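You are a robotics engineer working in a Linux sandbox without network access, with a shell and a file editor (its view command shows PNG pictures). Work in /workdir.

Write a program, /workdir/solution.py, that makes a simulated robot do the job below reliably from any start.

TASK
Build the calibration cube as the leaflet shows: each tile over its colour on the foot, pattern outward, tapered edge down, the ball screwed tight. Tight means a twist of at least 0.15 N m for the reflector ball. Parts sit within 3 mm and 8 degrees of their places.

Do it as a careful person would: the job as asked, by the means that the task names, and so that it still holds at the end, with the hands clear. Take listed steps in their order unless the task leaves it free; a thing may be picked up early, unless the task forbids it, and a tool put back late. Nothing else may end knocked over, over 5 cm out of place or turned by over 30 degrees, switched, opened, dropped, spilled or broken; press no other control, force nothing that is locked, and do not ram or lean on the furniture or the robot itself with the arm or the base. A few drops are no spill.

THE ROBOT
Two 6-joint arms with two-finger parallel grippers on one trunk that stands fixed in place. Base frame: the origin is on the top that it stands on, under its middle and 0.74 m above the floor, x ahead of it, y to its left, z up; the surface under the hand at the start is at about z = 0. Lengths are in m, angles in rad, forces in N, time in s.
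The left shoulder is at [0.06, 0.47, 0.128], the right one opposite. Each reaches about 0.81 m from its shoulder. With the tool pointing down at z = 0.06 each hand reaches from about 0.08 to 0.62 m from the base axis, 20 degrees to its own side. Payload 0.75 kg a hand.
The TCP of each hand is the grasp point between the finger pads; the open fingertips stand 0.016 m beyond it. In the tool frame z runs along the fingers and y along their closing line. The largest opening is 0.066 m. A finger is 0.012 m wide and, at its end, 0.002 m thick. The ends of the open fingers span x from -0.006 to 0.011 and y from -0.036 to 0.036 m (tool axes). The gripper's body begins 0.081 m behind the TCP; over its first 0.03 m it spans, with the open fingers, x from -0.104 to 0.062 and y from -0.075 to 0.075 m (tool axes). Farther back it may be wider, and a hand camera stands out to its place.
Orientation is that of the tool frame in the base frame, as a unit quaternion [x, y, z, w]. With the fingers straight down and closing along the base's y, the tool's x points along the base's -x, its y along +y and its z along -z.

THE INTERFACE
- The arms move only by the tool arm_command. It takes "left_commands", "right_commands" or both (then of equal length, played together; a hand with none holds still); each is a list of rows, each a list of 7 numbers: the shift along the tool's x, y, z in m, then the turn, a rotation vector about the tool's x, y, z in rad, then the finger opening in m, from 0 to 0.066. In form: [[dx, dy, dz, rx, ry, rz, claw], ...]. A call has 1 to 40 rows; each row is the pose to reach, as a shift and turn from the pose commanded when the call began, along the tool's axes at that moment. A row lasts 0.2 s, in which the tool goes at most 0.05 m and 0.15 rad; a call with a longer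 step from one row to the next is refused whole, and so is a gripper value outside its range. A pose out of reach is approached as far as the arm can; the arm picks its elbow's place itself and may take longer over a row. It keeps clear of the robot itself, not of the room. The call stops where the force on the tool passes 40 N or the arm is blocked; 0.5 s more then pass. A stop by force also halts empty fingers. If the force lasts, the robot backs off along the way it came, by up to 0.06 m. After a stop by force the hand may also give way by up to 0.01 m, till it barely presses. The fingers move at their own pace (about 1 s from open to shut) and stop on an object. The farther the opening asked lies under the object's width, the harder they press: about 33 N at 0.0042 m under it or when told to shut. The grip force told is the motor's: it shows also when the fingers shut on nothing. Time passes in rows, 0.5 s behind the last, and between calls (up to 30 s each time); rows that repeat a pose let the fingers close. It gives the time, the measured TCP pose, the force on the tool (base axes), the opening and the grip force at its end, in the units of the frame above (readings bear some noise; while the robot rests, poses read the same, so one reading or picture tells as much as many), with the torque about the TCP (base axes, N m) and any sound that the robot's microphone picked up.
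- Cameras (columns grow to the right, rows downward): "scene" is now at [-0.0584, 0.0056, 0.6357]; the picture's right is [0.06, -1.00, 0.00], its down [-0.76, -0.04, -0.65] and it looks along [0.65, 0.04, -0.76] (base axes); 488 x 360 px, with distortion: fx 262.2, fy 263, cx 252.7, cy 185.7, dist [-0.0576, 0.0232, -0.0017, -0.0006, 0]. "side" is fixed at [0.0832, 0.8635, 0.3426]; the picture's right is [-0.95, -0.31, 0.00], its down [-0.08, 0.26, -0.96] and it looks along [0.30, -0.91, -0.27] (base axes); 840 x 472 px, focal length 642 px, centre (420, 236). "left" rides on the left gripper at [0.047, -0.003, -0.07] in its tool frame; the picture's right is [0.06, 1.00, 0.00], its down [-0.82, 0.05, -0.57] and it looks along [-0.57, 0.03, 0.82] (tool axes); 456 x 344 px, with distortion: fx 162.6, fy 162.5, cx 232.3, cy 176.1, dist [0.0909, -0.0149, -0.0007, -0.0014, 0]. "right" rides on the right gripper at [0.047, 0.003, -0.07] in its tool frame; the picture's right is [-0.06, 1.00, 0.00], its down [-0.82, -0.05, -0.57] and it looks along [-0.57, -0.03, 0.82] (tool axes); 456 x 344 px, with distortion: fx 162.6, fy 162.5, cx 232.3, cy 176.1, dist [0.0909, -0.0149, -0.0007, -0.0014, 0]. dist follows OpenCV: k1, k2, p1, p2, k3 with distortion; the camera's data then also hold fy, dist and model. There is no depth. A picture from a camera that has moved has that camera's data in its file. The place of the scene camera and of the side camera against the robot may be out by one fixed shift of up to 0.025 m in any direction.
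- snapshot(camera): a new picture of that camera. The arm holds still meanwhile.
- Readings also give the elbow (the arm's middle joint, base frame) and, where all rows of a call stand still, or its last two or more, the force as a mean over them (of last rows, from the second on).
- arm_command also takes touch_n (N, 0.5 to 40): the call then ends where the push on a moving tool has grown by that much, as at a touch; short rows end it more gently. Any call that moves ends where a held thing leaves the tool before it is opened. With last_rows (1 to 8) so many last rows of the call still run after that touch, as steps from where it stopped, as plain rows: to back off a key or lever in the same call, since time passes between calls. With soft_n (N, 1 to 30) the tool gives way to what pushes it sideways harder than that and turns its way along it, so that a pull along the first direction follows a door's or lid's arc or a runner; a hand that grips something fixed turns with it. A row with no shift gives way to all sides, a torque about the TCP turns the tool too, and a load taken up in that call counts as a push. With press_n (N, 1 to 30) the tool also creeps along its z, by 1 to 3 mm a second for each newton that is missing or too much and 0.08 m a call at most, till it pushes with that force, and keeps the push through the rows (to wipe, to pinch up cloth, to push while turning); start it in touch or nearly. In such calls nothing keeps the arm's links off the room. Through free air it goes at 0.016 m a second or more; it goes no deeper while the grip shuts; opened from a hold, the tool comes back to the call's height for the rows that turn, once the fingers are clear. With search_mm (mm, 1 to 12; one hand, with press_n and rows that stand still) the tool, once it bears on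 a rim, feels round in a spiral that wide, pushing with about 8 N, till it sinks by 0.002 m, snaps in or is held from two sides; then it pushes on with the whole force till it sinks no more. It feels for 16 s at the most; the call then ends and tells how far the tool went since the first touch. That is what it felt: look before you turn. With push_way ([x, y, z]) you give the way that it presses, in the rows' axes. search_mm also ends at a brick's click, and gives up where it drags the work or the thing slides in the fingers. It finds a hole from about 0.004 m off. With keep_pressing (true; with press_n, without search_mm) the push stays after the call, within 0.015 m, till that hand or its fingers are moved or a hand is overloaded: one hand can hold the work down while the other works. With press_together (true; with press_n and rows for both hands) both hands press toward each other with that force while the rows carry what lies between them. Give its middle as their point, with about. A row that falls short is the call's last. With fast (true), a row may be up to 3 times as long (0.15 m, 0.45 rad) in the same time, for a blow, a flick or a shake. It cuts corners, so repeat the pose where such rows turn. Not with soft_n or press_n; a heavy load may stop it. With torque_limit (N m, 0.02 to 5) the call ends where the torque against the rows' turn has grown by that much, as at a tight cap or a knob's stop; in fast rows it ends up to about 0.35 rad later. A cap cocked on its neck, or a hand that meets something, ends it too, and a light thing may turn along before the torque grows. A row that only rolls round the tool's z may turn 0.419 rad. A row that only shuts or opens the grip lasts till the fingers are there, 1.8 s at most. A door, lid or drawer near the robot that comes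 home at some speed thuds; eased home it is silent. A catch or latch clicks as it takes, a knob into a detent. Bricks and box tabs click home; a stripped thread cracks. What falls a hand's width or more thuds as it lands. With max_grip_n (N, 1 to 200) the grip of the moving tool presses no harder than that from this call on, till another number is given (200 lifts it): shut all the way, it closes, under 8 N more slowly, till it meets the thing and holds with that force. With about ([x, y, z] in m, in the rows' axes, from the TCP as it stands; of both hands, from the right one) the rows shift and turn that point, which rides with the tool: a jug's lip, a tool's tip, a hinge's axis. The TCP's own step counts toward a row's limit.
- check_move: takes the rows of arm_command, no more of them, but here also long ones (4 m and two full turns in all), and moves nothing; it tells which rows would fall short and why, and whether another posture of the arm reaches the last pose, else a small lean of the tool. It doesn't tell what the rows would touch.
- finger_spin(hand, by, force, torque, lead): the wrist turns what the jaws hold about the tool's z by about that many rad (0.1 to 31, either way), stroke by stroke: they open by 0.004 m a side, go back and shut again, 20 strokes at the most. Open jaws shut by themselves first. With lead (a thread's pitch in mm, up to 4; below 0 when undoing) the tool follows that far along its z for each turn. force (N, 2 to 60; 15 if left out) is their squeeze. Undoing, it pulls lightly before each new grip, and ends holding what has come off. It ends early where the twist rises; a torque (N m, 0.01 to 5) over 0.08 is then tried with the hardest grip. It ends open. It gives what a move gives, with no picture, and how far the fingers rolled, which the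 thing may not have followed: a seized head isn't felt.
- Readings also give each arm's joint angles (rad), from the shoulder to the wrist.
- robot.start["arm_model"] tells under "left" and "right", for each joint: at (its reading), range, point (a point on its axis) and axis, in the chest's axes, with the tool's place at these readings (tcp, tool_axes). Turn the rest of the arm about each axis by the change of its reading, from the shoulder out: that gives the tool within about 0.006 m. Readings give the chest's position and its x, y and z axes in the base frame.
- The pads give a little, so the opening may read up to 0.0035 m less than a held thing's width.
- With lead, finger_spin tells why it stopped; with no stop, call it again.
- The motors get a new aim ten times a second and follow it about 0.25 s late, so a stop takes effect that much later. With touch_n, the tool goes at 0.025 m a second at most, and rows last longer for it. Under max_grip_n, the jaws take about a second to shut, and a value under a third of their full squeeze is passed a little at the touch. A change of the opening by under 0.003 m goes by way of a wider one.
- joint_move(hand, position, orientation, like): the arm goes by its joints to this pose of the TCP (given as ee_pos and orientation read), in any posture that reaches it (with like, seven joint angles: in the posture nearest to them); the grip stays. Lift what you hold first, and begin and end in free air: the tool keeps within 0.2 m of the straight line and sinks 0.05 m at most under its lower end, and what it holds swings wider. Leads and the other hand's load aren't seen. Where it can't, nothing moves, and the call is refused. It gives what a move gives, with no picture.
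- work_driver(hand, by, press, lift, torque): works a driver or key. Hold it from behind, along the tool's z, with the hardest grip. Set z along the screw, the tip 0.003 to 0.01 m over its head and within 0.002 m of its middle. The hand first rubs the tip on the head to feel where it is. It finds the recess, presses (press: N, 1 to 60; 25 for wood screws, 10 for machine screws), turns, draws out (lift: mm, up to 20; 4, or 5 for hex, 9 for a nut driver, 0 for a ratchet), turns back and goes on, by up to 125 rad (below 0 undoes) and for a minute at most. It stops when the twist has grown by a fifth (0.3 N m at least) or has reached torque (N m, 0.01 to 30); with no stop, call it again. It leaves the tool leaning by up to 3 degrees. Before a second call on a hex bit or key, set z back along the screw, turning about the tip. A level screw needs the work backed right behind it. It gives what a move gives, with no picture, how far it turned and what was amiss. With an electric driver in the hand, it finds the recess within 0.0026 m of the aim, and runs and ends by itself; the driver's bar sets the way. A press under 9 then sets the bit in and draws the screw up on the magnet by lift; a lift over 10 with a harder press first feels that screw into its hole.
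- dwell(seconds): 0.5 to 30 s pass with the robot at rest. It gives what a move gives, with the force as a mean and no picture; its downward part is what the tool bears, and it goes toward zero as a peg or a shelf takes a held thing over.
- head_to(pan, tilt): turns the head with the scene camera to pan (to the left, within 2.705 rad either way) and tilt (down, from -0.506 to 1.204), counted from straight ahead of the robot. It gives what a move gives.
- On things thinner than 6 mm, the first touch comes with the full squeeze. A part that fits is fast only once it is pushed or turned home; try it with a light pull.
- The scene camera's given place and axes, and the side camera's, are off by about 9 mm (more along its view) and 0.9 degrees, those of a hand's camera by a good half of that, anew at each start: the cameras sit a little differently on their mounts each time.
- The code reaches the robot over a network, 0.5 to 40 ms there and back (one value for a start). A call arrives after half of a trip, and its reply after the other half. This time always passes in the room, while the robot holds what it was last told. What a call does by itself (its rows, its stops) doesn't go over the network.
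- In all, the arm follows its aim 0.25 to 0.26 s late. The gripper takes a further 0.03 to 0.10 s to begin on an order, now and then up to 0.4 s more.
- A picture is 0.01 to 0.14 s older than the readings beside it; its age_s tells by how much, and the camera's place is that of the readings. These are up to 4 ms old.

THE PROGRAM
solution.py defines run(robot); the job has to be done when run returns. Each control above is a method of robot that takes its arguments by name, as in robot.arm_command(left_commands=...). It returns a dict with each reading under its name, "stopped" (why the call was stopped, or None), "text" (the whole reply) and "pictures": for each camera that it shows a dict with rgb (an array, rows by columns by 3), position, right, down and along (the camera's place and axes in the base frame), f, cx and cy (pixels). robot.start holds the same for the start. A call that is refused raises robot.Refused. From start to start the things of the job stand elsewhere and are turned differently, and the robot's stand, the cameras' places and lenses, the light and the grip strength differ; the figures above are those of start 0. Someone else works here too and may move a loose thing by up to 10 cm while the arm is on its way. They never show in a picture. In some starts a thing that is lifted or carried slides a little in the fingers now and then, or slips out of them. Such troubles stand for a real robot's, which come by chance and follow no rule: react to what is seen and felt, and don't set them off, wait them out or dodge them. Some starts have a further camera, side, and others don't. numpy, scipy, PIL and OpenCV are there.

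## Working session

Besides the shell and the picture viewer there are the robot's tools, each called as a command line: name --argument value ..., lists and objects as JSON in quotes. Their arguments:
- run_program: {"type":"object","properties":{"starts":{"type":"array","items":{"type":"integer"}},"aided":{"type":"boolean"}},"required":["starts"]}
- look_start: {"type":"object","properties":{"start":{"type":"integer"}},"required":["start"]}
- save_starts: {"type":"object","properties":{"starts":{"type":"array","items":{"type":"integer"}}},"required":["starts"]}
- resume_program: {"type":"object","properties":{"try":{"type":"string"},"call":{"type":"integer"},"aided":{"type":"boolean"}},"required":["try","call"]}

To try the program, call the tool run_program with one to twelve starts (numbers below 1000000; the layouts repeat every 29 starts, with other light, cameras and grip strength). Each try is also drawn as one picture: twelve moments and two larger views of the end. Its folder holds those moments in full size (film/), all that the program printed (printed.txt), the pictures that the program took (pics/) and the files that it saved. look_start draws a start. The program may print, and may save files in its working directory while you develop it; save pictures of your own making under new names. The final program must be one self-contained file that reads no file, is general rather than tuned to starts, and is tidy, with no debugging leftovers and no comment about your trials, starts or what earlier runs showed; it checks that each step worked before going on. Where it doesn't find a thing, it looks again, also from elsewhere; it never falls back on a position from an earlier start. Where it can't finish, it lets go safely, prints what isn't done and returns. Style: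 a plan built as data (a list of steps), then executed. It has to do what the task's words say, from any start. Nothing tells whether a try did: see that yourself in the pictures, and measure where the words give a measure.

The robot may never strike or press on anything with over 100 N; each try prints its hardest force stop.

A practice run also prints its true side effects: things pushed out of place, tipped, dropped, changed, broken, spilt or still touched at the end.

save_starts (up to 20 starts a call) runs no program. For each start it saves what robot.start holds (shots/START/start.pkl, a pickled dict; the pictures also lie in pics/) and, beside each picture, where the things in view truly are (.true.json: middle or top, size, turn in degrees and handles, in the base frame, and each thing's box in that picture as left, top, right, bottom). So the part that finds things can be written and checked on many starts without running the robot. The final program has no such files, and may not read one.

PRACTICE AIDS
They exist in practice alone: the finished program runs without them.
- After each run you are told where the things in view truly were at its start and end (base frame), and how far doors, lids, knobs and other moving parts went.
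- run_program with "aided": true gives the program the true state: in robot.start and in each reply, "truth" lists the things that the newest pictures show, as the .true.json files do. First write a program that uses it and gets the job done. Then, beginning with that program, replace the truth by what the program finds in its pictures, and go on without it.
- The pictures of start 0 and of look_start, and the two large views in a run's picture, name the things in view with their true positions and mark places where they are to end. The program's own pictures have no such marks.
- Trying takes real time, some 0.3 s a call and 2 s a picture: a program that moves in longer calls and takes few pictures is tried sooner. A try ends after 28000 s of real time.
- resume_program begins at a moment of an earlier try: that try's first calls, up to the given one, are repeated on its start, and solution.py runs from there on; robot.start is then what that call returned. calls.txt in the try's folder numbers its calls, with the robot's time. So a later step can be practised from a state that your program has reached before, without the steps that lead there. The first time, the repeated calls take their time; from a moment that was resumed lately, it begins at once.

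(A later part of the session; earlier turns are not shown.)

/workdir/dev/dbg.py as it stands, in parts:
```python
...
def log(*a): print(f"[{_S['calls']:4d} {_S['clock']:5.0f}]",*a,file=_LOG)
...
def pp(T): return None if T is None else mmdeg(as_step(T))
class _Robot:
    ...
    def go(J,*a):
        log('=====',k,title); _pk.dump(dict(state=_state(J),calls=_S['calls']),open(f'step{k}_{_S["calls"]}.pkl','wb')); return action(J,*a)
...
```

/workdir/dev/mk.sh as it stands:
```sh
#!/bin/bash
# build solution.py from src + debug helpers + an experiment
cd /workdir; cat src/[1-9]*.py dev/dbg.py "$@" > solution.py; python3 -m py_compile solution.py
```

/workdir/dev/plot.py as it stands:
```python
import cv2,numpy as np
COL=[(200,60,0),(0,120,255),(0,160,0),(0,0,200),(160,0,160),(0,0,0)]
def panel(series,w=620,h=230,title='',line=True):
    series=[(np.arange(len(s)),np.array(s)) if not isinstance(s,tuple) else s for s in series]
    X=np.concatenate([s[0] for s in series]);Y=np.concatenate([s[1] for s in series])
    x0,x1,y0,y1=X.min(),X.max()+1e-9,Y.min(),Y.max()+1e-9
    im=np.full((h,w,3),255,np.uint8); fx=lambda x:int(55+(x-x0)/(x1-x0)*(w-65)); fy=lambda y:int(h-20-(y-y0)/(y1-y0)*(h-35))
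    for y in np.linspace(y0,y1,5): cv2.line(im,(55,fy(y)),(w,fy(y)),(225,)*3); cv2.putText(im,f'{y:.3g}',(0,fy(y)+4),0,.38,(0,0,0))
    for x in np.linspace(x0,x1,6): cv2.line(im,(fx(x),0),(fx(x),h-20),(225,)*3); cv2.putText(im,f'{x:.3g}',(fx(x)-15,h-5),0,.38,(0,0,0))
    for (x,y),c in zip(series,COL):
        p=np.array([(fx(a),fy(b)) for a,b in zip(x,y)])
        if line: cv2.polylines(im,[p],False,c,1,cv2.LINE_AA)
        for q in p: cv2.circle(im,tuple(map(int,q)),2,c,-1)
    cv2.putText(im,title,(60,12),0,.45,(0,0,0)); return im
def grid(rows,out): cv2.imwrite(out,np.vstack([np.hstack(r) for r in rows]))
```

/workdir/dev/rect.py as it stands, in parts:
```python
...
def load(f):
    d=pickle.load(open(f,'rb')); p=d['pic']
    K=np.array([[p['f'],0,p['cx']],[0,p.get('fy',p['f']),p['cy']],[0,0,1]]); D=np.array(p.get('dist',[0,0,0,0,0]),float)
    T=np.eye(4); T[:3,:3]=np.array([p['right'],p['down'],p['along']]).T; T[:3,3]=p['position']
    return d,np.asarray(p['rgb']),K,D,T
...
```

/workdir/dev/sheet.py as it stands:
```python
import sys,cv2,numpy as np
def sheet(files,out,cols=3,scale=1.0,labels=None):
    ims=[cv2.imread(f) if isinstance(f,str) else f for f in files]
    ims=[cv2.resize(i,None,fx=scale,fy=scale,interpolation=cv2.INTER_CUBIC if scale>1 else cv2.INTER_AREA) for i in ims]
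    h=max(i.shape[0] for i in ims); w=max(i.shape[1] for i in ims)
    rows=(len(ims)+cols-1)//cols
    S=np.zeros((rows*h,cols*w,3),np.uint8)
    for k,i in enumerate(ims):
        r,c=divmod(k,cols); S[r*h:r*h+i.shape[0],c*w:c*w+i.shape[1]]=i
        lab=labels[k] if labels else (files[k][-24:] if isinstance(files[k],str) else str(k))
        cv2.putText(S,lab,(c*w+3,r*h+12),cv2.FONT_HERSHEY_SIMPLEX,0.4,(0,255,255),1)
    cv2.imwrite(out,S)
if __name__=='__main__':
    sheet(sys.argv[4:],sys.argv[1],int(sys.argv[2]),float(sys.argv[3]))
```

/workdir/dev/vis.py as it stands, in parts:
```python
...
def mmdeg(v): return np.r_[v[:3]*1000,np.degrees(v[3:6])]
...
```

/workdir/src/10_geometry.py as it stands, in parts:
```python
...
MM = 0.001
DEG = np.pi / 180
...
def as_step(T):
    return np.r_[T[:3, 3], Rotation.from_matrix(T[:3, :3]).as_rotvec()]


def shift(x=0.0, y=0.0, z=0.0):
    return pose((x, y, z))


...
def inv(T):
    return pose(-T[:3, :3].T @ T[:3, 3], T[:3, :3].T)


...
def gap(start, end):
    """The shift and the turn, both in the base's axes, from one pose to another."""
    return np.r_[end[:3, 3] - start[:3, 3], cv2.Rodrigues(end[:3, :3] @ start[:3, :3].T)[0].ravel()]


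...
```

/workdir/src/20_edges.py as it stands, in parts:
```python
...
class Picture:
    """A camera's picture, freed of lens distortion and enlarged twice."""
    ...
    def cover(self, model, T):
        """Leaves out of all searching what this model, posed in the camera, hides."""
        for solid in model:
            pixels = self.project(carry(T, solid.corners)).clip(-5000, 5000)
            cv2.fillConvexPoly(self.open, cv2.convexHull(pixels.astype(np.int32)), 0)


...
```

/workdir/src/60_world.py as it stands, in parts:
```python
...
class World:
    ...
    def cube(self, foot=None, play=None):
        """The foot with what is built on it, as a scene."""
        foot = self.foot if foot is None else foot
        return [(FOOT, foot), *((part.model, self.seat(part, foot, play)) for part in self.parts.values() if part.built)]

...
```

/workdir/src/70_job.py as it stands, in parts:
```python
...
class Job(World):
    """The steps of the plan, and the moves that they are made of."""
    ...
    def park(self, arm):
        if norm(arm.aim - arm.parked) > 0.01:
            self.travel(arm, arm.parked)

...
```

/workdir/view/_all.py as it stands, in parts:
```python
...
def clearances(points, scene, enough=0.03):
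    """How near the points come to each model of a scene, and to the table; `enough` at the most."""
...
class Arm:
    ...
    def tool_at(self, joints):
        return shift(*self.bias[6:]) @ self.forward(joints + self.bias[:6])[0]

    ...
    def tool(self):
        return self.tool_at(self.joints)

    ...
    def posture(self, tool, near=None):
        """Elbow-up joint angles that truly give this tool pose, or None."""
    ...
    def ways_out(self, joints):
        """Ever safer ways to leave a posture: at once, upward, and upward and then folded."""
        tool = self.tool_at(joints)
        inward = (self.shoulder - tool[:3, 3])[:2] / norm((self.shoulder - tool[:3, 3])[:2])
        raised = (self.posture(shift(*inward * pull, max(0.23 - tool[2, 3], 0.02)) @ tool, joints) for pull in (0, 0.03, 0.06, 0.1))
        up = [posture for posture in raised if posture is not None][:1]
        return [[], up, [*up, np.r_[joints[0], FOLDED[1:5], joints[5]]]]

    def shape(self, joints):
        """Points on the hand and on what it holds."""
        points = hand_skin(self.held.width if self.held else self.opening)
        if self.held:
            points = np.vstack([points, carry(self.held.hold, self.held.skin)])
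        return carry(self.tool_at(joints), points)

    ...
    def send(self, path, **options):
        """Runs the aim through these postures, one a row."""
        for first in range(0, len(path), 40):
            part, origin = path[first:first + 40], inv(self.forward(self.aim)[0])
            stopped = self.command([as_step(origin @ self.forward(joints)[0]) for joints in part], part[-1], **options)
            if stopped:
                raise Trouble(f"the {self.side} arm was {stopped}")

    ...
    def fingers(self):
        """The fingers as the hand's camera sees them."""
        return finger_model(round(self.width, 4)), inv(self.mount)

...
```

```bash
cd /workdir && sed -n '/===== 1/,/===== 2/p' runs/019_start4/log.txt | grep -v " fit " | cut -c1-160 | head -70;  sed -n '/===== 4/,$p' runs/019_start4/log.txt | cut -c1-200 | tail -22
```

```text
[  20    58] ===== 1 put the frame on the foot
[  20    58]   choose frame 1.1 right [  -0.   -25.    42.2 -116.4  116.4   20.5] lean 20
[  21    86]   travel right [ 61.  39.  58.  13.  68. -47.]
[  30   110]   settle [ 0.9  0.8  0.7 -0.3  0.4 -0.1]
[  32   116]       TRUTH cube frame [0.3, 0.105, 0.042] yaw -168.0 tilt 1
[  33   117]       TRUTH cube frame [0.299, 0.103, 0.064] yaw -168.0 tilt 2
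[  33   117]   pick frame F [1.9, 1.4, -3.6] Mz 0.0 w 58.2
[  34   120]       TRUTH cube frame [0.336, -0.072, 0.186] yaw 180.0 tilt 0
[  34   120]   travel right [ 48.  10.  85.  13.  70. -46.]
[  36   124]       TRUTH cube frame [0.338, -0.072, 0.184] yaw 180.0 tilt 1
[  37   124]   bring 90.0  seen [ 0.1  0.2 95.8  1.  -0.4 -0.3] F [0.4, -0.2, 0.1] Mz 0.0 w 58.2
[  38   129]       TRUTH cube frame [0.338, -0.071, 0.141] yaw -180.0 tilt 0
[  39   129]   bring 50.0  seen [-0.1  0.6 53.3  0.3  0.  -0.2] F [1.0, 1.3, 2.5] Mz -0.03 w 58.2
[  40   133]       TRUTH cube frame [0.336, -0.073, 0.101] yaw -179.0 tilt 1
[  41   133]   bring 14.0  seen [-1.7 -1.1 12.7 -0.2  0.2  0.6] F [-0.7, -0.7, -0.2] Mz -0.01 w 58.2
[  43   137]   bring 14.0  seen [-1.8 -1.7 11.2 -0.5  0.3  0.3] F [-3.2, -2.8, -1.6] Mz -0.04 w 58.2
[  45   142]   bring 14.0  seen [-0.7 -0.3 11.5 -0.3  0.1 -0.2] F [-1.3, -1.5, -0.7] Mz -0.05 w 58.2
[  46   146]       TRUTH cube frame [0.339, -0.069, 0.097] yaw -180.0 tilt 1
[  47   146]   bring 4.0 guided seen [ 1.3  3.3  9.4  0.8 -0.4 -0.2] F [1.0, 1.6, 5.2] Mz 0.04 w 58.2
[  48   150]       TRUTH cube frame [0.336, -0.073, 0.097] yaw -180.0 tilt 1
[  49   150]   bring 14.0  seen [-2.  -1.2  9.5 -0.3  0.3  0.1] F [-0.3, -0.4, -1.8] Mz -0.02 w 58.2
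[  51   155]   bring 14.0  seen [-0.6 -0.9 10.6 -0.3  0.1 -0.2] F [-1.1, -0.1, -1.6] Mz 0.01 w 58.2
[  52   159]       TRUTH cube frame [0.338, -0.071, 0.101] yaw -180.0 tilt 0
[  53   159]   bring 14.0  seen [ 0.2  0.6 13.   0.1  0.1  0. ] F [-0.8, -0.6, -1.5] Mz -0.01 w 58.2
[  54   163]       TRUTH cube frame [0.338, -0.07, 0.097] yaw -180.0 tilt 1
[  55   163]   bring 4.0 guided seen [ 0.5  2.   9.3  0.5 -0.3  0. ] F [0.0, -1.3, 1.8] Mz -0.01 w 58.2
[  56   167]       TRUTH cube frame [0.337, -0.072, 0.099] yaw -180.0 tilt 0
[  57   167]   bring 14.0  seen [-1.  -0.5 10.8 -0.2  0.2 -0. ] F [-1.2, -0.4, -2.0] Mz 0.01 w 58.2
[  59   172]   bring 14.0  seen [ 0.1 -0.8 12.6 -0.3  0.2  0.1] F [0.0, -0.9, -2.3] Mz 0.0 w 58.2
[  60   176]       TRUTH cube frame [0.339, -0.071, 0.097] yaw -180.0 tilt 1
[  61   176]   bring 4.0 guided seen [ 1.4  1.4  9.3  0.5 -0.2 -0.2] F [-1.8, -2.5, 0.1] Mz -0.07 w 58.2
[  62   180]       TRUTH cube frame [0.337, -0.072, 0.1] yaw -180.0 tilt 1
[  63   180]   bring 14.0  seen [-0.5 -0.5 12.1 -0.2  0.3  0. ] F [0.0, 0.4, -2.5] Mz -0.03 w 58.2
[  64   185]       TRUTH cube frame [0.338, -0.069, 0.098] yaw -180.0 tilt 1
[  65   185]   bring 4.0 guided seen [ 0.7  3.   9.8  0.8 -0.5 -0. ] F [0.3, 0.7, 0.7] Mz -0.02 w 58.2
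[  66   189]       TRUTH cube frame [0.337, -0.072, 0.1] yaw -180.0 tilt 0
[  67   189]   bring 14.0  seen [-0.8 -0.3 12.1 -0.2  0.1  0. ] F [-0.2, 0.0, -2.9] Mz -0.04 w 58.2
[  69   193]   bring 14.0  seen [-0.7  0.4 14.4  0.2  0.1  0.2] F [-1.4, -0.9, -1.1] Mz -0.01 w 58.2
[  70   198]       TRUTH cube frame [0.339, -0.07, 0.098] yaw -180.0 tilt 1
[  71   198]   bring 4.0 guided seen [ 1.2  2.6 10.2  0.7 -0.6  0. ] F [-0.7, -1.8, -0.3] Mz -0.04 w 58.2
[  72   202]       TRUTH cube frame [0.338, -0.072, 0.101] yaw 180.0 tilt 0
[  73   202]   bring 14.0  seen [ 0.6 -0.2 12.7 -0.2  0.1 -0.4] F [1.6, 0.1, -1.9] Mz 0.06 w 58.2
[  74   206]       TRUTH cube frame [0.339, -0.07, 0.098] yaw -180.0 tilt 1
[  75   206]   bring 4.0 guided seen [ 1.6  2.5 10.1  0.9 -0.6  0.1] F [1.0, 0.5, 0.1] Mz 0.03 w 58.2
[  75   206] recover
[  76   210]       TRUTH cube frame [0.338, -0.07, 0.141] yaw -179.0 tilt 1
[  76   210] ===== 1 put the frame on the foot
[  77   211]       TRUTH cube frame [0.338, -0.071, 0.182] yaw -180.0 tilt 1
[  77   211]   travel right [ 48.  10.  85.  14.  70. -48.]
[  80   215]   bring 90.0  seen [ 1.   1.7 93.8  0.6 -0.3  0.1] F [0.9, 1.3, 0.4] Mz -0.01 w 58.2
[  81   220]       TRUTH cube frame [0.337, -0.071, 0.142] yaw -180.0 tilt 0
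[  82   220]   bring 50.0  seen [-0.8  1.1 54.1  0.3 -0.3 -0. ] F [1.8, 2.3, 1.5] Mz 0.03 w 58.2
[  83   224]       TRUTH cube frame [0.338, -0.072, 0.102] yaw -180.0 tilt 0
[  84   224]   bring 14.0  seen [ 0.2 -0.1 14.3  0.1 -0.2  0. ] F [0.3, 0.6, 1.3] Mz 0.05 w 58.2
[  85   229]       TRUTH cube frame [0.338, -0.072, 0.094] yaw -180.0 tilt 0
[  86   229]   bring 4.0 guided seen [-0.2 -0.5  6.2  0.   0.  -0.2] F [-1.2, -0.6, -0.3] Mz 0.02 w 58.2
[  87   233]       TRUTH cube frame [0.338, -0.072, 0.088] yaw -180.0 tilt 0
[  88   233]   bring -3.0 guided seen [ 0.5  0.3  0.2  0.3 -0.4 -0. ] F [-1.4, -2.2, 3.1] Mz -0.02 w 58.2
[  92   237]   check frame OK
[  92   237] ===== 2 slide the green tile in
[ 192   446]   bring 30.6 guided seen [ 0.3  0.3 36.2  0.1 -0.6  0.2] F [-0.6, -1.5, -0.2] Mz 0.01 w 42.4
[ 193   450]       TRUTH yellow marker tile [0.339, -0.047, 0.123] yaw 179.0 tilt 0
[ 194   450]      fit s084 79/80 80/81 150/155 [-0.4  0.2  0.5  0.  -0.  -0.1] [ 0.1  0.  -0.2  0.1 -0.2 -1.1] [ 0.   0.  -0.   0.   0.1  0.1]
[ 194   450]   bring 26.2 guided seen [ 0.1 -0.1 32.   0.2 -0.3  0.2] F [-2.4, -2.3, -0.3] Mz 0.02 w 42.4
[ 195   455]       TRUTH yellow marker tile [0.339, -0.047, 0.119] yaw 179.0 tilt 0
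[ 196   455]      fit s085 59/60 94/94 153/158 [ 0.   0.1 -0.5  0.   0.2 -0. ] [-0.   0.   0.1  0.1  0.  -1.5] [ 0.1  0.  -0.1 -0.   0.2  0. ]
[ 196   455]   bring 23.5 guided seen [ 0.5 -0.4 28.   0.2 -0.6  0.7] F [-3.1, -2.1, -1.1] Mz 0.03 w 42.4
[ 197   456]       TRUTH yellow marker tile [0.339, -0.046, 0.091] yaw 179.0 tilt 0
[ 200   459]      fit s086 126/129 20/22 176/184 [ 0.1 -0.7 -0.7 -0.   0.   0.2] [ 0.  -0.   0.6  0.1 -0.1 -1.4] [-0.7  0.  -5.4  0.  -0.6 -0.1]
[ 200   459]   TROUBLE in check the yellow tile is not seen in its seat
[ 200   459] recover
[ 202   463] ===== 4 slide the yellow tile in
[ 203   466]   travel right [ 10. -16. 105.   0.  92.  10.]
[ 205   467]      fit s087 54/54 [ 0.2  1.1 -0.1  0.1 -0.   0.1]
[ 205   467]   find_foot True [330.  -69.6   0.    0.    0.    0. ]
[ 205   467]   find yellow tile [337.9  28.4   2.   69.3 -69.3  69.3]
[ 205   467]   choose yellow tile inf None  lean None
[ 205   467] recover
[ 205   467] ===== 4 slide the yellow tile in
[ 205   467]   choose yellow tile inf None  lean None
[ 205   467] recover
[ 205   467] END cpu 80.807475438
```

```bash
cd /workdir && cat >> dev/vis.py <<'EOF'
def restore(J,st):
    J.foot,J.play,J.eye=st['foot'],st['play'],st['eye']; J.fixtures=[(globals()[n],T) for n,T in st['fixtures']]
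    for n,d in st['parts'].items(): vars(J.parts[n]).update(d)
    for a,d in zip(J.arms,st['arms']): vars(a).update(d); a.held=J.parts.get(d['held'])
    return J
class _R: pass
def job(f):
    d=pickle.load(open(glob.glob(f)[0],'rb')); r=_R(); r.start=pickle.load(open('/workdir/shots/0/start.pkl','rb')); J=restore(Job(r),d['state'])
    if 'pic' in d:
        J.pic=Picture(dict(d['pic'],rgb=cv2.imread(glob.glob(f)[0][:-4]+'.jpg')[...,::-1])); J.truth=d['truth']; J.arm=dict(left=J.arms[0],right=J.arms[1]).get(d['camera'])
        if J.arm:
            J.pic.cover(*J.arm.fingers())
            if J.arm.held: J.pic.cover(J.arm.held.model,inv(J.arm.mount)@J.arm.held.hold)
            J.arm.look=lambda:J.pic
    return J
EOF
cat > dev/t2.py <<'EOF'
from vis import *
J=job('runs/019_start6/step2_*.pkl'); a=J.arms[0]
def follow(way):
    print(len(way),a.aim,a.joints,a.opening)
    for s,e in zip([a.aim,*way],way):
        for q in np.linspace(s,e,25)[:9]: print(mmdeg(as_step(a.tool_at(q)))[:3],clearances(a.shape(q),J.cube())*1000)
a.follow=follow; J.park(a)
EOF
python3 dev/t2.py; ls runs/019_start6/film; python3 dev/sheet.py view/a.png 3 1 runs/019_start6/s019.jpg runs/019_start6/s023.jpg runs/019_start6/s031.jpg runs/019_start4/s086.jpg runs/019_start4/s085.jpg runs/019_start2/s034.jpg
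```

```text
00_0s.png
01_9s.png
02_30s.png
03_47s.png
04_59s.png
05_93s.png
06_116s.png
07_132s.png
08_159s.png
09_183s.png
10_221s.png
11_230s.png
```

View /workdir/view/a.png

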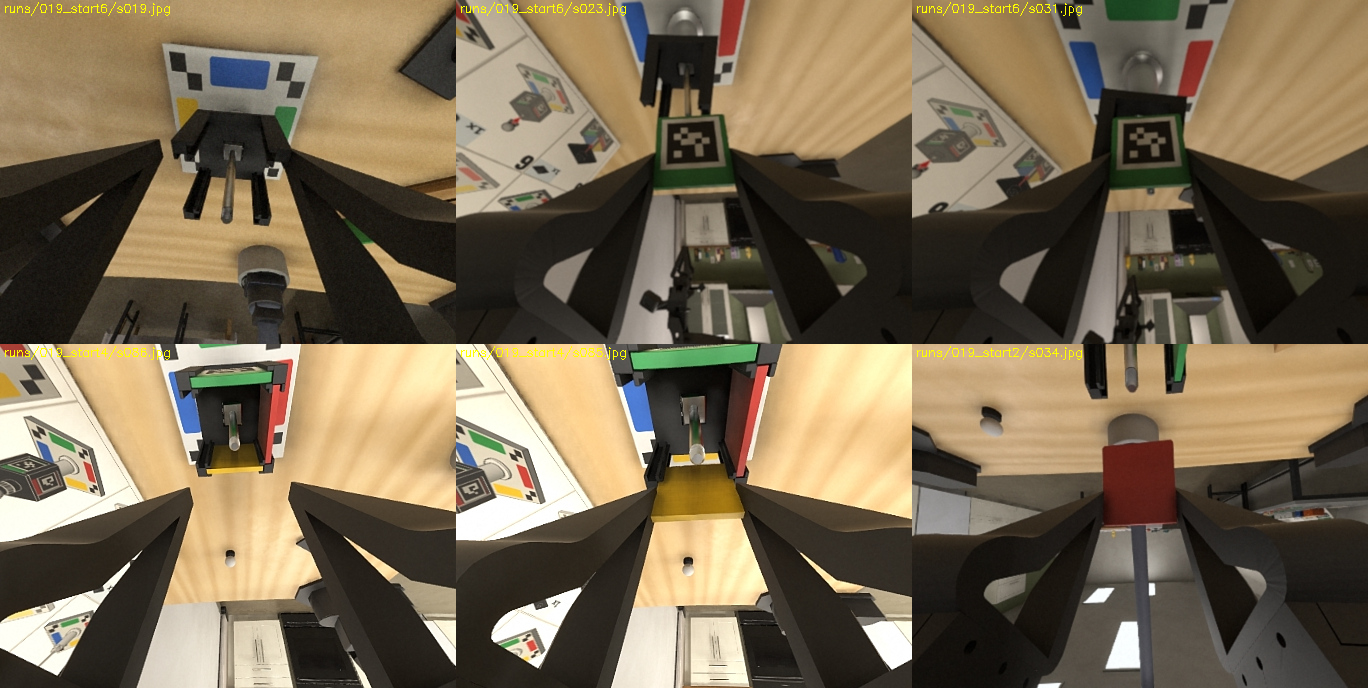

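```bash
cd /workdir && sed -i 's/step2_\*/step2_51/' dev/t2.py && python3 dev/t2.py; cat dev/e_fric2.py dev/fric3.py; ls runs/013_start4; head -20 runs/013_start4/printed.txt | cut -c1-200
```

```text
1 [ 1.015  0.388  1.341  0.003  1.414 -2.185] [ 1.015  0.4    1.354  0.002  1.408 -2.184] 0.066
[301.069  81.782 136.567] [30.    3.36 30.  ]
[316.238 100.082 143.387] [27.869 10.2   30.   ]
[330.116 119.026 150.009] [30.    24.586 30.   ]
[342.674 138.525 156.429] [30. 30. 30.]
[353.892 158.484 162.644] [30. 30. 30.]
[363.755 178.811 168.651] [30. 30. 30.]
[372.256 199.412 174.446] [30. 30. 30.]
[379.394 220.194 180.027] [30. 30. 30.]
[385.173 241.065 185.391] [30. 30. 30.]

def run(robot):
    L,R=Arm(robot,'left'),Arm(robot,'right'); rng=np.random.default_rng(1)
    L.go(shift(0.32,0.5,0.24)@DOWN); A=R; TIP=shift(0.004,0,0.044); D=np.abs(DEAD_BAND)
    T0=shift(0.27,-0.05,0.19)@DOWN; R.go(T0)
    def ramp(*legs):
        path=[]; a=A.aim
        for q,n in legs: path+=list(np.linspace(a,q,n+1)[1:]); a=q
        A.send(path)
    def trial(name,move):
        E=[]
        for k in range(10):
            T=shift(*rng.uniform(-1.5,1.5,2)*MM)@T0; q=A.posture(T,A.aim); up=lambda h:A.posture(shift(z=h*MM)@T,q)
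            move(q,up); E.append(mmdeg(gap(T@TIP,A.tool@TIP)))
        E=np.array(E[1:]); print(f'{name:28s} mean',E.mean(0),'std',E.std(0,ddof=1))
    q=A.posture(T0); dq=A.posture(shift(z=.01)@T0)-q; print(dq*1e3); s=np.where(np.abs(dq)>1e-3,np.sign(dq),1); side=s*np.array([1,0,0,1,1,1])
    def sh(q,up,a0,a1,b0,b1,n=12,tail=0,sg=(1,1,-1,1,1,1)):
        hs=np.r_[np.linspace(10,0,n),np.zeros(tail)]; m=np.array([1,0,0,1,1,1]); N=len(hs)
        return A.send([up(14)]*3+[up(h)+D*sg*(m*a+(1-m)*b)*(-1)**i for i,(h,a,b) in enumerate(zip(hs,np.linspace(a0,a1,N),np.linspace(b0,b1,N)))]+[q])
    for par in [(2,.8,0,0),(3,.8,0,0),(2,.8,1,.6),(2,.8,1.5,.6),(2,.5,1.5,.5,10,8),(2.5,0.3,2,.3,8,12),(2,1.2,1.3,1,12,4),(2,.8,1.3,.8,12,4,(1,1,1,1,1,1)),(2,.8,1.3,.8,12,4,(1,1,-1,-1,-1,1))]:
        trial(str(par),lambda q,up:sh(q,up,*par))
from vis import *
from plot import *
q0,log=pickle.load(open(sys.argv[1]+'/log.pkl','rb'))
U=np.array([l[2] for l in log])-q0;Q=np.array([l[3] for l in log])-q0; Rr=np.array([l[4][JOINTS] for l in log])-q0
grid([[panel([1e3*Q[:,j],1e3*U[:,j],1e3*Rr[:,j]],w=800,title=f'q{j} mrad'),panel([1e3*(U[:,j]-Q[:,j])],w=800,title='lag')] for j in range(6)],'view/a.png')
calls.txt
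film
film.png
pics
printed.txt
solution.py
[  0.     1.67 -35.98   0.    34.31   0.03]
(2, 0.8, 0, 0)               mean [ 0.65  0.74 -0.77 -0.33 -0.06 -0.18] std [0.35 0.36 1.14 0.12 0.12 0.1 ]
(3, 0.8, 0, 0)               mean [ 0.91  1.04 -0.82 -0.27 -0.1  -0.11] std [0.33 0.41 2.24 0.16 0.13 0.11]
(2, 0.8, 1, 0.6)             mean [ 0.53  0.77 -2.88 -0.48  0.04 -0.11] std [0.54 0.54 1.53 0.11 0.08 0.11]
(2, 0.8, 1.5, 0.6)           mean [ 0.85  0.76 -2.92 -0.47 -0.   -0.18] std [0.3  0.4  1.5  0.12 0.08 0.1 ]
(2, 0.5, 1.5, 0.5, 10, 8)    mean [ 0.56  0.58 -4.11 -0.56  0.09 -0.08] std [0.59 0.75 1.22 0.21 0.11 0.11]
(2.5, 0.3, 2, 0.3, 8, 12)    mean [ 0.62  0.04 -4.82 -0.71  0.1  -0.1 ] std [0.44 0.68 0.97 0.11 0.11 0.15]
(2, 1.2, 1.3, 1, 12, 4)      mean [ 0.89  0.1  -4.29 -0.65  0.14 -0.08] std [0.62 0.86 1.24 0.18 0.08 0.1 ]
(2, 0.8, 1.3, 0.8, 12, 4, (1, 1, 1, 1, 1, 1)) mean [ 1.14  0.59 -3.85 -0.5   0.01 -0.11] std [0.37 0.28 1.23 0.15 0.09 0.1 ]
(2, 0.8, 1.3, 0.8, 12, 4, (1, 1, -1, -1, -1, 1)) mean [ 0.5   0.98 -3.85 -0.43 -0.04 -0.27] std [0.7  0.31 0.97 0.1  0.06 0.06]
```

```bash
cd /workdir && ls runs/01[12]*/log.pkl; cat dev/e_fric.py; python3 dev/fric3.py runs/011_start3; grep -c . runs/019_start4/log.txt; sed -n '/===== 2/,$p' runs/019_start4/log.txt | grep "bring\|=====\|choose\|settle" | cut -c14-110
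```

```text
runs/011_start3/log.pkl

def run(robot):
    L,R=Arm(robot,'left'),Arm(robot,'right'); rng=np.random.default_rng(1); log=[]
    L.go(shift(0.32,0.5,0.24)@DOWN); R.go(shift(0.27,-0.05,0.19)@DOWN)
    A=R; q0=A.aim.copy(); D=np.abs(DEAD_BAND)
    def to(q,rows,hold=0):
        A.send(list(np.linspace(A.aim,q,rows+1)[1:])+[q]*hold); log.append((rows,hold,A.aim.copy(),A.joints.copy(),np.array(A.reply['right_joint angles'])))
    s=np.array([1,1,-1,1,1,1])
    # staircase up and down, in steps of a quarter dead band
    for k in list(range(4,13))+list(range(11,-13,-1))[::1]+list(range(-10,13,2)):
        to(q0+s*D*k/4,1)
    for k in range(4): to(A.aim,1)
    for k in range(14):
        sg=rng.choice([-1,1],6); to(A.joints+sg*(D+rng.uniform(0.5e-3,4e-3,6)),3)
    for k in range(10):
        sg=rng.choice([-1,1],6); to(A.joints+sg*(D+rng.uniform(0.5e-3,4e-3,6)),8)
    _pk.dump((q0,log),open('log.pkl','wb'))
282
===== 2 slide the green tile in
  choose green tile 2.9 right [  -4.    0.   44. -180.    0.    0.] lean 0
  settle [ 0.1 -0.2 -0.8 -0.2 -0.   0.1]
  bring 75.0  seen [ 1.2 -0.9 77.1 -0.1 -0.3  0.2] F [-2.4, -4.1, -1.5] Mz 0.02 w 42.4
  bring 55.0  seen [ 0.2  1.4 54.7  0.1 -0.2  0.1] F [2.9, 2.8, 0.9] Mz 0.01 w 42.4
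  bring 55.0  seen [-0.3 -1.1 53.5 -0.1  0.1  0.1] F [-0.3, -2.3, -2.2] Mz 0.03 w 42.4
  bring 55.0  seen [-0.3 -1.6 55.  -0.3  0.3 -0. ] F [-2.6, -4.0, -2.1] Mz 0.01 w 42.4
  bring 55.0  seen [ 0.1 -0.1 50.4 -0.1 -0.1 -0.3] F [-1.5, -3.1, -1.8] Mz 0.0 w 42.4
  bring 45.0 guided seen [-0.3  0.5 44.1  0.  -0.1 -0.2] F [-0.4, 0.0, 0.4] Mz 0.01 w 42.4
  bring 34.1 guided seen [ 1.   1.7 36.   1.6 -0.7 -0.2] F [0.4, 0.6, 0.5] Mz 0.02 w 42.4
  bring 26.0 guided seen [ 0.  -0.3 26.9 -1.1  0.4 -0.2] F [-1.3, -1.2, -1.1] Mz -0.02 w 42.4
  bring 21.8 guided seen [ 0.9  0.1 18.  -0.3 -0.1 -0.2] F [1.6, 1.9, 0.1] Mz 0.03 w 42.4
===== 3 slide the red tile in
  choose red tile 4.6 right [  -4.    0.   44. -180.    0.    0.] lean 0
  settle [ 0.9 -0.1 -0.5  0.2  0.2  0.3]
  bring 75.0  seen [ 1.8 -2.6 72.3 -0.9 -0.2  0. ] F [-1.7, -2.6, -3.3] Mz -0.01 w 42.4
  bring 55.0  seen [-0.4  0.9 54.1  0.2 -0.2 -0.3] F [0.1, 0.5, -0.8] Mz -0.02 w 42.4
  bring 55.0  seen [ 0.8 -1.2 54.9 -0.1 -0.   0.1] F [-1.8, -3.5, -1.8] Mz -0.02 w 42.4
  bring 55.0  seen [ 0.7 -0.6 55.1 -0.1 -0.1  0.1] F [-1.2, -2.0, -1.7] Mz 0.03 w 42.4
  bring 55.0  seen [ 0.3  0.1 55.6  0.1 -0.1  0.1] F [0.9, 1.3, 0.4] Mz 0.0 w 42.4
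  bring 45.0 guided seen [-0.   0.4 48.1  0.2 -0.1  0. ] F [-1.2, -2.3, -1.0] Mz 0.0 w 42.4
  bring 38.1 guided seen [ 0.9  1.4 40.7  1.  -0.7  0.1] F [1.3, 0.9, 0.6] Mz 0.01 w 42.4
  bring 30.7 guided seen [-0.   0.2 33.6 -0.3  0.5  0.3] F [-0.2, 0.4, 1.5] Mz 0.04 w 42.4
  bring 25.5 guided seen [ 0.5  1.1 23.7  0.9 -0.6  0.2] F [0.4, 0.4, -1.6] Mz 0.02 w 42.4
===== 4 slide the yellow tile in
  choose yellow tile 1.0 right [  1.5  -0.   45.4   0.  170.   -0. ] lean 10
  settle [ 0.5 -0.6 -0.8  0.1  0.1 -0.1]
  bring 75.0  seen [ 1.1 -0.2 72.3 -0.7 -0.2 -0. ] F [-1.5, -1.5, -1.5] Mz -0.02 w 42.4
  bring 55.0  seen [ 0.3  1.6 53.  -0.3 -0.1  0.1] F [3.2, 5.0, 1.6] Mz 0.0 w 42.4
  bring 55.0  seen [-1.4 -2.  51.3 -0.6  0.6 -0. ] F [0.4, -0.2, -1.7] Mz -0.01 w 42.4
  bring 55.0  seen [ 0.4 -1.  54.8 -0.3 -0.  -0.1] F [-1.7, -2.7, -3.3] Mz -0.04 w 42.4
  bring 55.0  seen [-0.3  0.  54.5  0.1 -0.1  0.1] F [0.4, -0.3, -2.5] Mz 0.0 w 42.4
  bring 45.0 guided seen [ 0.  -0.1 47.9  0.1 -0.   0.2] F [1.5, 0.7, -0.4] Mz -0.04 w 42.4
  bring 37.9 guided seen [ 0.4  0.7 40.6  0.7 -0.1  0.2] F [2.2, 3.4, 2.1] Mz 0.02 w 42.4
  bring 30.6 guided seen [ 0.3  0.3 36.2  0.1 -0.6  0.2] F [-0.6, -1.5, -0.2] Mz 0.01 w 42.4
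  bring 26.2 guided seen [ 0.1 -0.1 32.   0.2 -0.3  0.2] F [-2.4, -2.3, -0.3] Mz 0.02 w 42.4
  bring 23.5 guided seen [ 0.5 -0.4 28.   0.2 -0.6  0.7] F [-3.1, -2.1, -1.1] Mz 0.03 w 42.4
===== 4 slide the yellow tile in
  choose yellow tile inf None  lean None
===== 4 slide the yellow tile in
  choose yellow tile inf None  lean None
```

View /workdir/view/a.png

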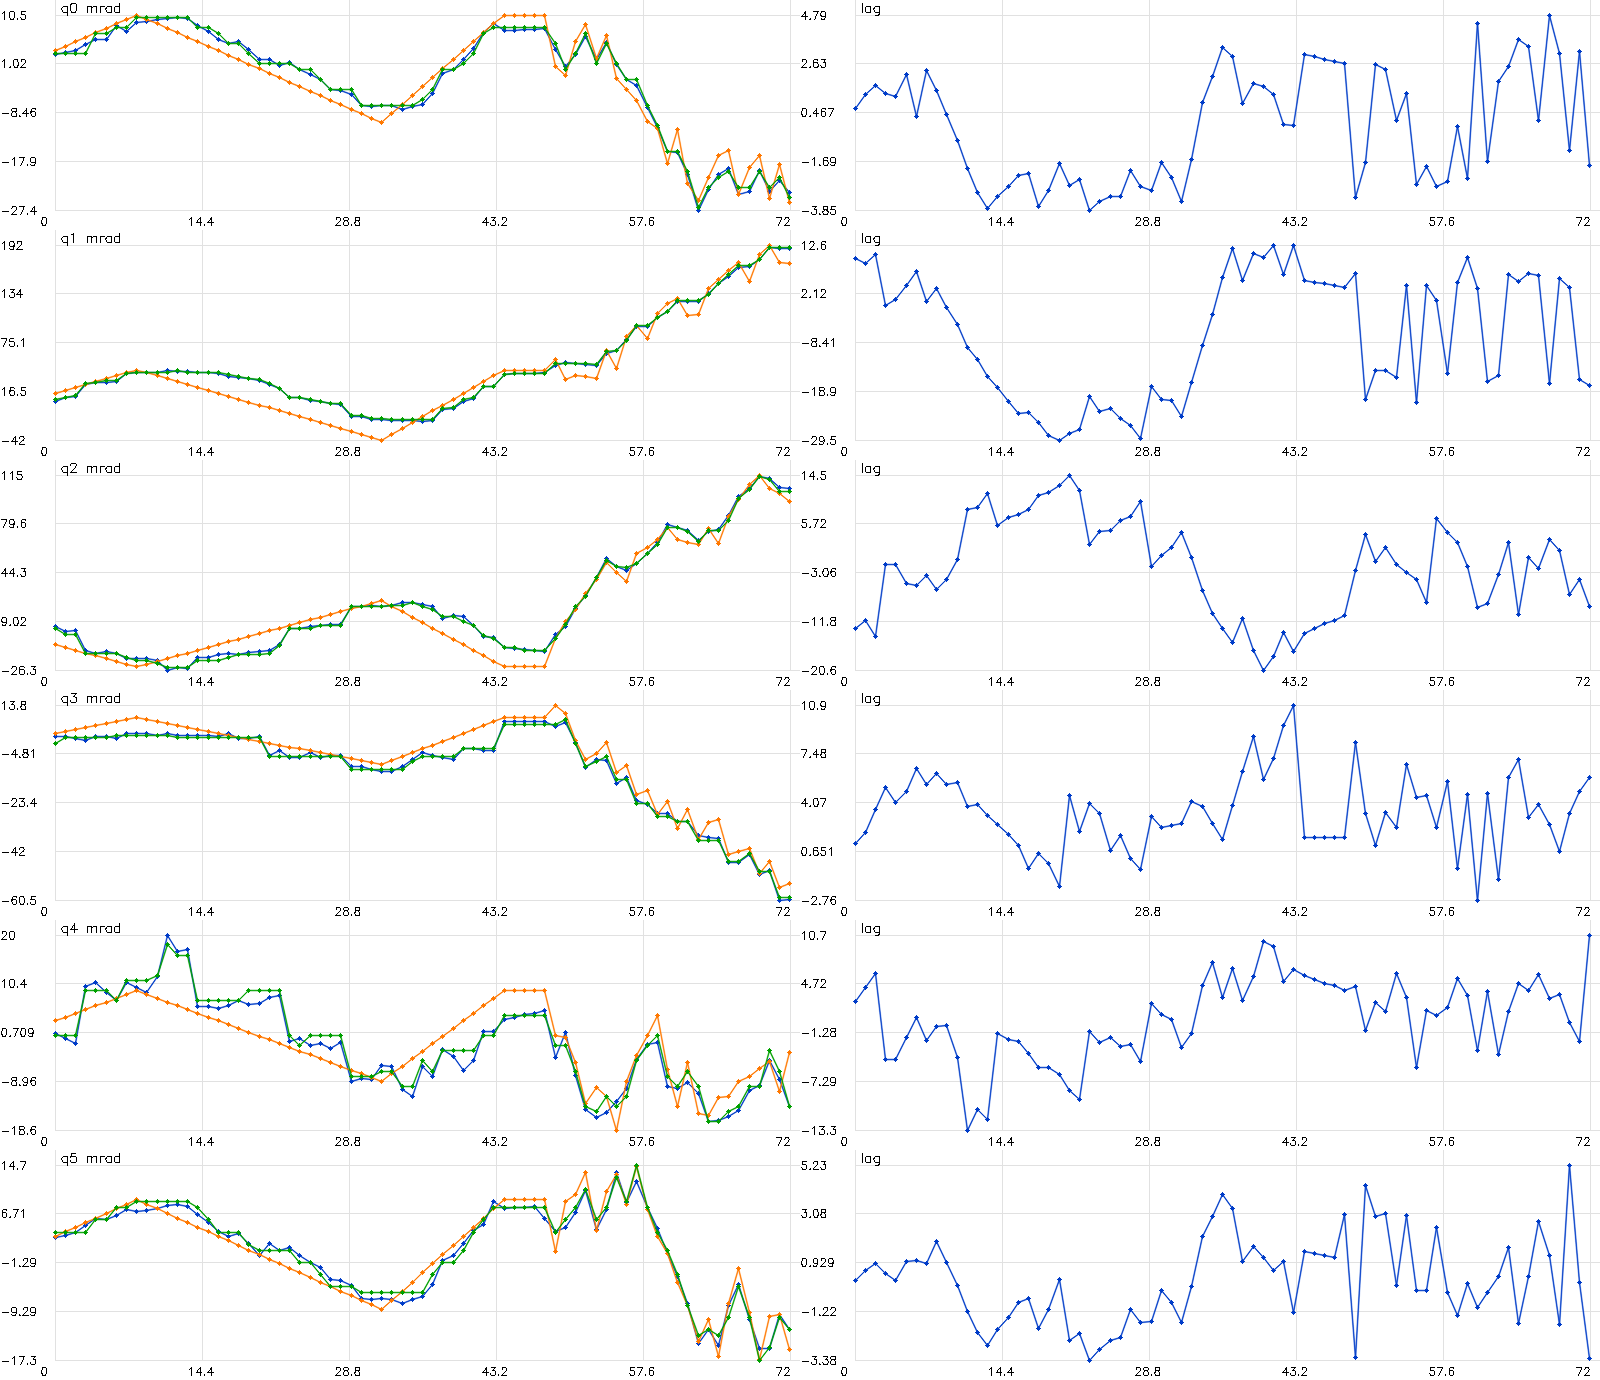

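```bash
cd /workdir && cat > dev/e_glide.py <<'EOF'

def run(robot):
    R0=_Robot(robot); J=Job(R0); L,A=J.arms; rng=np.random.default_rng(1); TIP=shift(0.004,0,0.044)
    for a in J.arms: a.follow([*a.ways_out(a.aim)[-1],a.parked])
    D=np.array([3.5,14,-8,3,3,3])*1e-3
    def glide(T,free,a0,a1,back,n=12,tail=4):
        q=A.posture(T,A.aim); path=[]; start=A.aim
        if back and (A.tool_at(A.aim)[2,3]-T[2,3])<0.006:
            start=A.posture(shift(z=.01)@T,q); path=[A.posture(shift(z=back)@T,q)]*3
        sh=np.r_[np.arange(1,n+1)/n,np.ones(tail)][:,None]; P=start+sh*(q-start)
        P=P+np.linspace(a0,a1,len(P))*D*(-1)**np.arange(len(P))[::-1,None]
        A.send([*path,*P,q]); lag=A.joints-q
        if free: A.slack=A.slack/(A.slack+1); A.aim=A.aim+A.slack*(A.joints-A.aim)
        return np.r_[mmdeg(gap(T@TIP,A.tool@TIP))[:3],lag*1e3]
    def V(j2,j3,w=2): return np.array([2,j2,j3,w,w,w])
    for name,q0 in [('mid',np.array([48,4,85,13,70,-46])*DEG),('far',np.array([64,25,58,12,75,-31])*DEG)]:
        T0=A.tool_at(q0); T0[2,3]=max(T0[2,3],.22) if A.posture(shift(z=.235-T0[2,3])@T0,q0) is not None else T0[2,3]; log(name,pp(T0))
        for par in [(V(1.3,1.3),V(.8,.8,.8)*[.4,1,1,1,1,1],0),(V(1.3,1.3),V(.8,.8,.8)*[.4,1,1,1,1,1],.014),(V(1.3,2.2),V(.8,1.2,.8)*[.4,1,1,1,1,1],0),(V(1.3,2.2),V(.8,1.2,.8)*[.4,1,1,1,1,1],.014),
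                    (V(1.8,2.8,3),V(.6,1,.8)*[.4,1,1,1,1,1],0),(V(0,0),V(0,0,.8)*[.4,1,1,1,1,1],.014),(V(1.3,0,3),V(.8,0,1)*[.4,1,1,1,1,1],.014,8,2)]:
            A.go(shift(z=.02)@T0); A.slack=6; glide(shift(z=.01)@T0,True,*par); E=[]; G=[]
            for k in range(7):
                T=shift(*rng.uniform(-1,1,2)*MM)@T0
                for i in range(2): E.append(glide(T,True,*par))
                G.append(glide(shift(z=-.01)@T,False,*par))
            E=np.array(E[2:]); G=np.array(G[1:]); rms=lambda X:np.sqrt((X[:,:2]**2).sum(1).mean()).round(2)
            log(par[0][1:4],par[2:],'align',rms(E),'z',E[:,2].mean().round(1),E[:,2].std().round(1),'| down',rms(G),'z',G[:,2].mean().round(1),G[:,2].std().round(1),'lag',G[:,3:].mean(0),'sd',G[:,3:].std(0))
EOF
dev/mk.sh dev/e_glide.py
```

```text
(no output)
```

run_program --starts '[4,6]' --aided true

```text
start 4: the program ran to its end; ended at 1255 s after 324 calls; force stops 0; side effects: none; picture: runs/020_start4/film.png
truly, at the start (base frame, m): cube frame middle [0.302, 0.106, 0.028], turned -167.0 degrees; red marker tile middle [0.295, -0.336, 0.031], turned -95.0 degrees; green marker tile middle [0.307, -0.205, 0.031], turned -95.0 degrees; blue marker tile middle [0.289, -0.402, 0.031], turned -95.0 degrees; yellow marker tile middle [0.301, -0.271, 0.031], turned -95.0 degrees; cube lid middle [0.173, 0.195, 0.009], turned -41.0 degrees; reflector ball middle [0.365, 0.226, 0.019], turned 111.0 degrees; target foot middle [0.338, -0.072, 0.069], turned -90.0 degrees; calibration cube leaflet middle [0.593, 0.02, 0.133], turned -91.0 degrees; tile holder middle [0.298, -0.303, 0.009], turned -95.0 degrees
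truly, at the end (base frame, m): cube frame middle [0.302, 0.106, 0.028], turned -167.0 degrees; red marker tile middle [0.295, -0.336, 0.031], turned -95.0 degrees; green marker tile middle [0.307, -0.205, 0.031], turned -95.0 degrees; blue marker tile middle [0.289, -0.402, 0.031], turned -95.0 degrees; yellow marker tile middle [0.301, -0.271, 0.031], turned -95.0 degrees; cube lid middle [0.173, 0.195, 0.009], turned -41.0 degrees; reflector ball middle [0.365, 0.226, 0.019], turned 111.0 degrees; target foot middle [0.338, -0.072, 0.069], turned -90.0 degrees; calibration cube leaflet middle [0.593, 0.02, 0.133], turned -91.0 degrees; tile holder middle [0.298, -0.303, 0.009], turned -95.0 degrees

start 6: the program ran to its end; ended at 1248 s after 324 calls; force stops 0; side effects: none; picture: runs/020_start6/film.png
truly, at the start (base frame, m): cube frame middle [0.324, 0.305, 0.028], turned -47.0 degrees; red marker tile middle [0.235, -0.228, 0.031], turned -62.0 degrees; green marker tile middle [0.173, -0.112, 0.031], turned -62.0 degrees; blue marker tile middle [0.266, -0.287, 0.031], turned -62.0 degrees; yellow marker tile middle [0.204, -0.17, 0.031], turned -62.0 degrees; cube lid middle [0.362, -0.098, 0.009], turned 160.0 degrees; reflector ball middle [0.223, 0.256, 0.019], turned 61.0 degrees; target foot middle [0.288, 0.078, 0.069], turned -90.0 degrees; tile holder middle [0.22, -0.199, 0.009], turned -62.0 degrees; calibration cube leaflet middle [0.552, 0.076, 0.133], turned -89.0 degrees
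truly, at the end (base frame, m): cube frame middle [0.324, 0.305, 0.028], turned -47.0 degrees; red marker tile middle [0.235, -0.228, 0.031], turned -62.0 degrees; green marker tile middle [0.173, -0.112, 0.031], turned -62.0 degrees; blue marker tile middle [0.266, -0.287, 0.031], turned -62.0 degrees; yellow marker tile middle [0.204, -0.17, 0.031], turned -62.0 degrees; cube lid middle [0.362, -0.098, 0.009], turned 160.0 degrees; reflector ball middle [0.223, 0.256, 0.019], turned 61.0 degrees; target foot middle [0.288, 0.078, 0.069], turned -90.0 degrees; calibration cube leaflet middle [0.552, 0.076, 0.133], turned -89.0 degrees; tile holder middle [0.22, -0.199, 0.009], turned -62.0 degrees
```

```bash
cd /workdir; grep -hv TRUTH runs/020_*/log.txt | cut -c14-220
```

```text
mid [ 331.1 -106.2  246.8 -113.6  110.2   18.7]
[1.3 1.3 2. ] (0,) align 0.82 z -0.2 1.4 | down 1.65 z 2.3 1.1 lag [ 0.4  0.1 -6.2 -0.7  0.4  0.1] sd [1.1 1.1 3.2 2.3 3.9 3. ]
[1.3 1.3 2. ] (0.014,) align 0.88 z -0.3 1.3 | down 0.67 z 0.1 1.0 lag [ 0.1  0.5 -0.8 -0.2 -0.3  0.7] sd [0.8 1.5 3.6 2.1 3.  4.8]
[1.3 2.2 2. ] (0,) align 0.82 z 0.2 1.1 | down 1.1 z 1.4 0.9 lag [-1.  -0.9 -2.4  0.2 -1.1 -0.8] sd [1.4 1.2 3.4 2.7 2.7 2.1]
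[1.3 2.2 2. ] (0.014,) align 0.72 z -0.3 1.1 | down 0.44 z -0.3 0.6 lag [-0.5 -0.9  2.5  0.5 -2.7 -0.4] sd [0.7 0.8 1.1 1.2 1.5 1.6]
[1.8 2.8 3. ] (0,) align 0.77 z -0.2 1.7 | down 0.95 z 2.0 1.1 lag [ 0.2 -1.3 -3.7 -0.6 -0.3 -0.4] sd [1.1 1.6 2.  2.1 1.9 4.4]
[0 0 2] (0.014,) align 0.55 z 0.9 1.1 | down 0.62 z 0.7 1.1 lag [ 0.5 -1.6  0.1 -0.6 -0.5  0.3] sd [0.9 1.8 1.8 2.2 2.  2.9]
[1.3 0.  3. ] (0.014, 8, 2) align 1.02 z 0.2 1.0 | down 1.18 z 1.9 1.0 lag [-0.2 -0.6 -4.6 -0.9  1.6  0. ] sd [1.4 1.3 2.7 2.  1.3 1.9]
far [ 266.5   44.3  230.4 -117.5  109.3   25.4]
[1.3 1.3 2. ] (0,) align 1.07 z 0.6 2.1 | down 1.01 z -1.6 2.0 lag [-0.1  3.5 -0.9  0.7  0.4  1.2] sd [1.  1.4 4.  1.1 3.2 1.5]
[1.3 1.3 2. ] (0.014,) align 0.86 z 0.2 1.9 | down 0.9 z -2.1 0.6 lag [ 0.1  2.7  1.9 -0.5 -2.1  0.6] sd [0.9 2.  3.8 2.2 4.3 2.9]
[1.3 2.2 2. ] (0,) align 0.93 z 1.0 2.6 | down 0.97 z -0.9 1.3 lag [ 0.4  3.5 -2.6  0.2 -0.5  0.6] sd [0.5 2.2 3.3 1.1 2.6 2.5]
[1.3 2.2 2. ] (0.014,) align 0.79 z 0.9 1.8 | down 0.74 z -1.9 2.2 lag [-0.2  2.8  0.6  0.2  1.1 -0. ] sd [0.5 1.2 6.9 1.6 4.6 1. ]
[1.8 2.8 3. ] (0,) align 0.99 z 0.9 2.2 | down 0.83 z -1.8 1.8 lag [-1.1  3.3  0.3  1.2 -1.9 -1.6] sd [0.8 3.2 2.7 1.6 3.1 1.8]
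[0 0 2] (0.014,) align 0.58 z -0.2 1.4 | down 0.65 z -2.2 2.2 lag [ 0.5  5.1 -1.8 -0.6  0.3  0.4] sd [0.7 1.7 4.4 1.9 4.2 2.2]
[1.3 0.  3. ] (0.014, 8, 2) align 1.25 z -0.1 2.2 | down 0.64 z -2.3 2.4 lag [ 0.8  5.5 -2.7 -1.6  2.   1.3] sd [0.9 3.  6.6 1.2 5.6 2.8]
mid [ 330.8 -105.8  246.7 -113.6  110.2   18.7]
[1.3 1.3 2. ] (0,) align 0.82 z -0.4 1.4 | down 1.04 z 1.4 0.8 lag [-0.9 -0.5 -2.8  2.  -0.6 -1.4] sd [1.4 1.4 2.  2.3 1.6 3.5]
[1.3 1.3 2. ] (0.014,) align 0.61 z 0.3 0.9 | down 0.66 z 0.4 0.8 lag [-0.  -0.5 -0.6  0.6  0.8 -0. ] sd [1.3 1.9 2.6 1.5 2.7 2.4]
[1.3 2.2 2. ] (0,) align 0.74 z -0.1 1.5 | down 0.75 z 0.6 0.7 lag [ 0.1 -0.5 -0.3  1.2 -1.7 -1.5] sd [1.2 1.4 2.3 1.8 2.8 2.4]
[1.3 2.2 2. ] (0.014,) align 0.61 z -0.1 0.7 | down 0.76 z 0.6 0.5 lag [ 0.   0.3 -2.3  1.1  1.7 -0.9] sd [0.5 1.2 2.9 3.1 2.3 3.5]
[1.8 2.8 3. ] (0,) align 0.71 z -0.1 1.6 | down 1.17 z 0.9 1.3 lag [-0.2 -0.1 -1.9  1.4 -1.1 -2.5] sd [1.  2.1 3.9 2.5 3.8 3.2]
[0 0 2] (0.014,) align 0.55 z 1.0 2.0 | down 0.75 z 0.8 1.2 lag [ 0.3 -2.6  1.  -0.6 -0.5  0.6] sd [1.2 2.3 3.  2.6 3.8 3.3]
[1.3 0.  3. ] (0.014, 8, 2) align 0.78 z 0.4 1.1 | down 0.99 z 0.4 0.8 lag [ 0.6 -0.7 -0.1 -0.6 -0.2  0.5] sd [1.1 0.6 1.3 1.6 3.6 2.6]
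far [ 266.2   44.6  230.3 -117.4  109.3   25.4]
[1.3 1.3 2. ] (0,) align 0.97 z 0.8 2.0 | down 0.91 z -1.5 2.5 lag [ 0.3  1.1  2.4 -1.6 -2.2 -0.1] sd [1.  2.5 5.3 1.7 5.3 2.8]
[1.3 1.3 2. ] (0.014,) align 1.12 z -0.1 1.6 | down 1.08 z -1.6 1.4 lag [ 0.5  2.4  0.2  0.1  1.5 -1. ] sd [1.2 1.5 2.5 1.6 1.2 1.9]
[1.3 2.2 2. ] (0,) align 0.92 z 0.6 1.7 | down 1.39 z 0.1 0.9 lag [-0.1  3.6 -5.9 -1.2  0.6  0.6] sd [0.4 3.4 6.  1.3 4.4 1.9]
[1.3 2.2 2. ] (0.014,) align 0.71 z 1.0 2.1 | down 0.62 z -0.6 0.7 lag [ 0.3  1.9 -2.1 -0.7  2.9  0.8] sd [1.3 1.7 2.4 1.8 2.9 3.4]
[1.8 2.8 3. ] (0,) align 0.91 z 0.7 2.2 | down 1.19 z -0.7 1.8 lag [-0.2  3.6 -3.3  0.6 -1.1 -2. ] sd [0.8 3.5 2.9 1.1 2.7 1.4]
[0 0 2] (0.014,) align 0.73 z 0.6 1.6 | down 0.51 z -1.3 1.4 lag [-0.8  3.2 -1.4  1.8  1.1 -1.8] sd [1.3 1.6 3.2 2.5 3.4 3.1]
[1.3 0.  3. ] (0.014, 8, 2) align 0.98 z 0.5 2.8 | down 1.09 z -1.6 1.8 lag [ 0.1  2.1  0.7  0.7  1.7 -1.7] sd [1.5 2.5 5.5 1.2 2.6 3.1]
```

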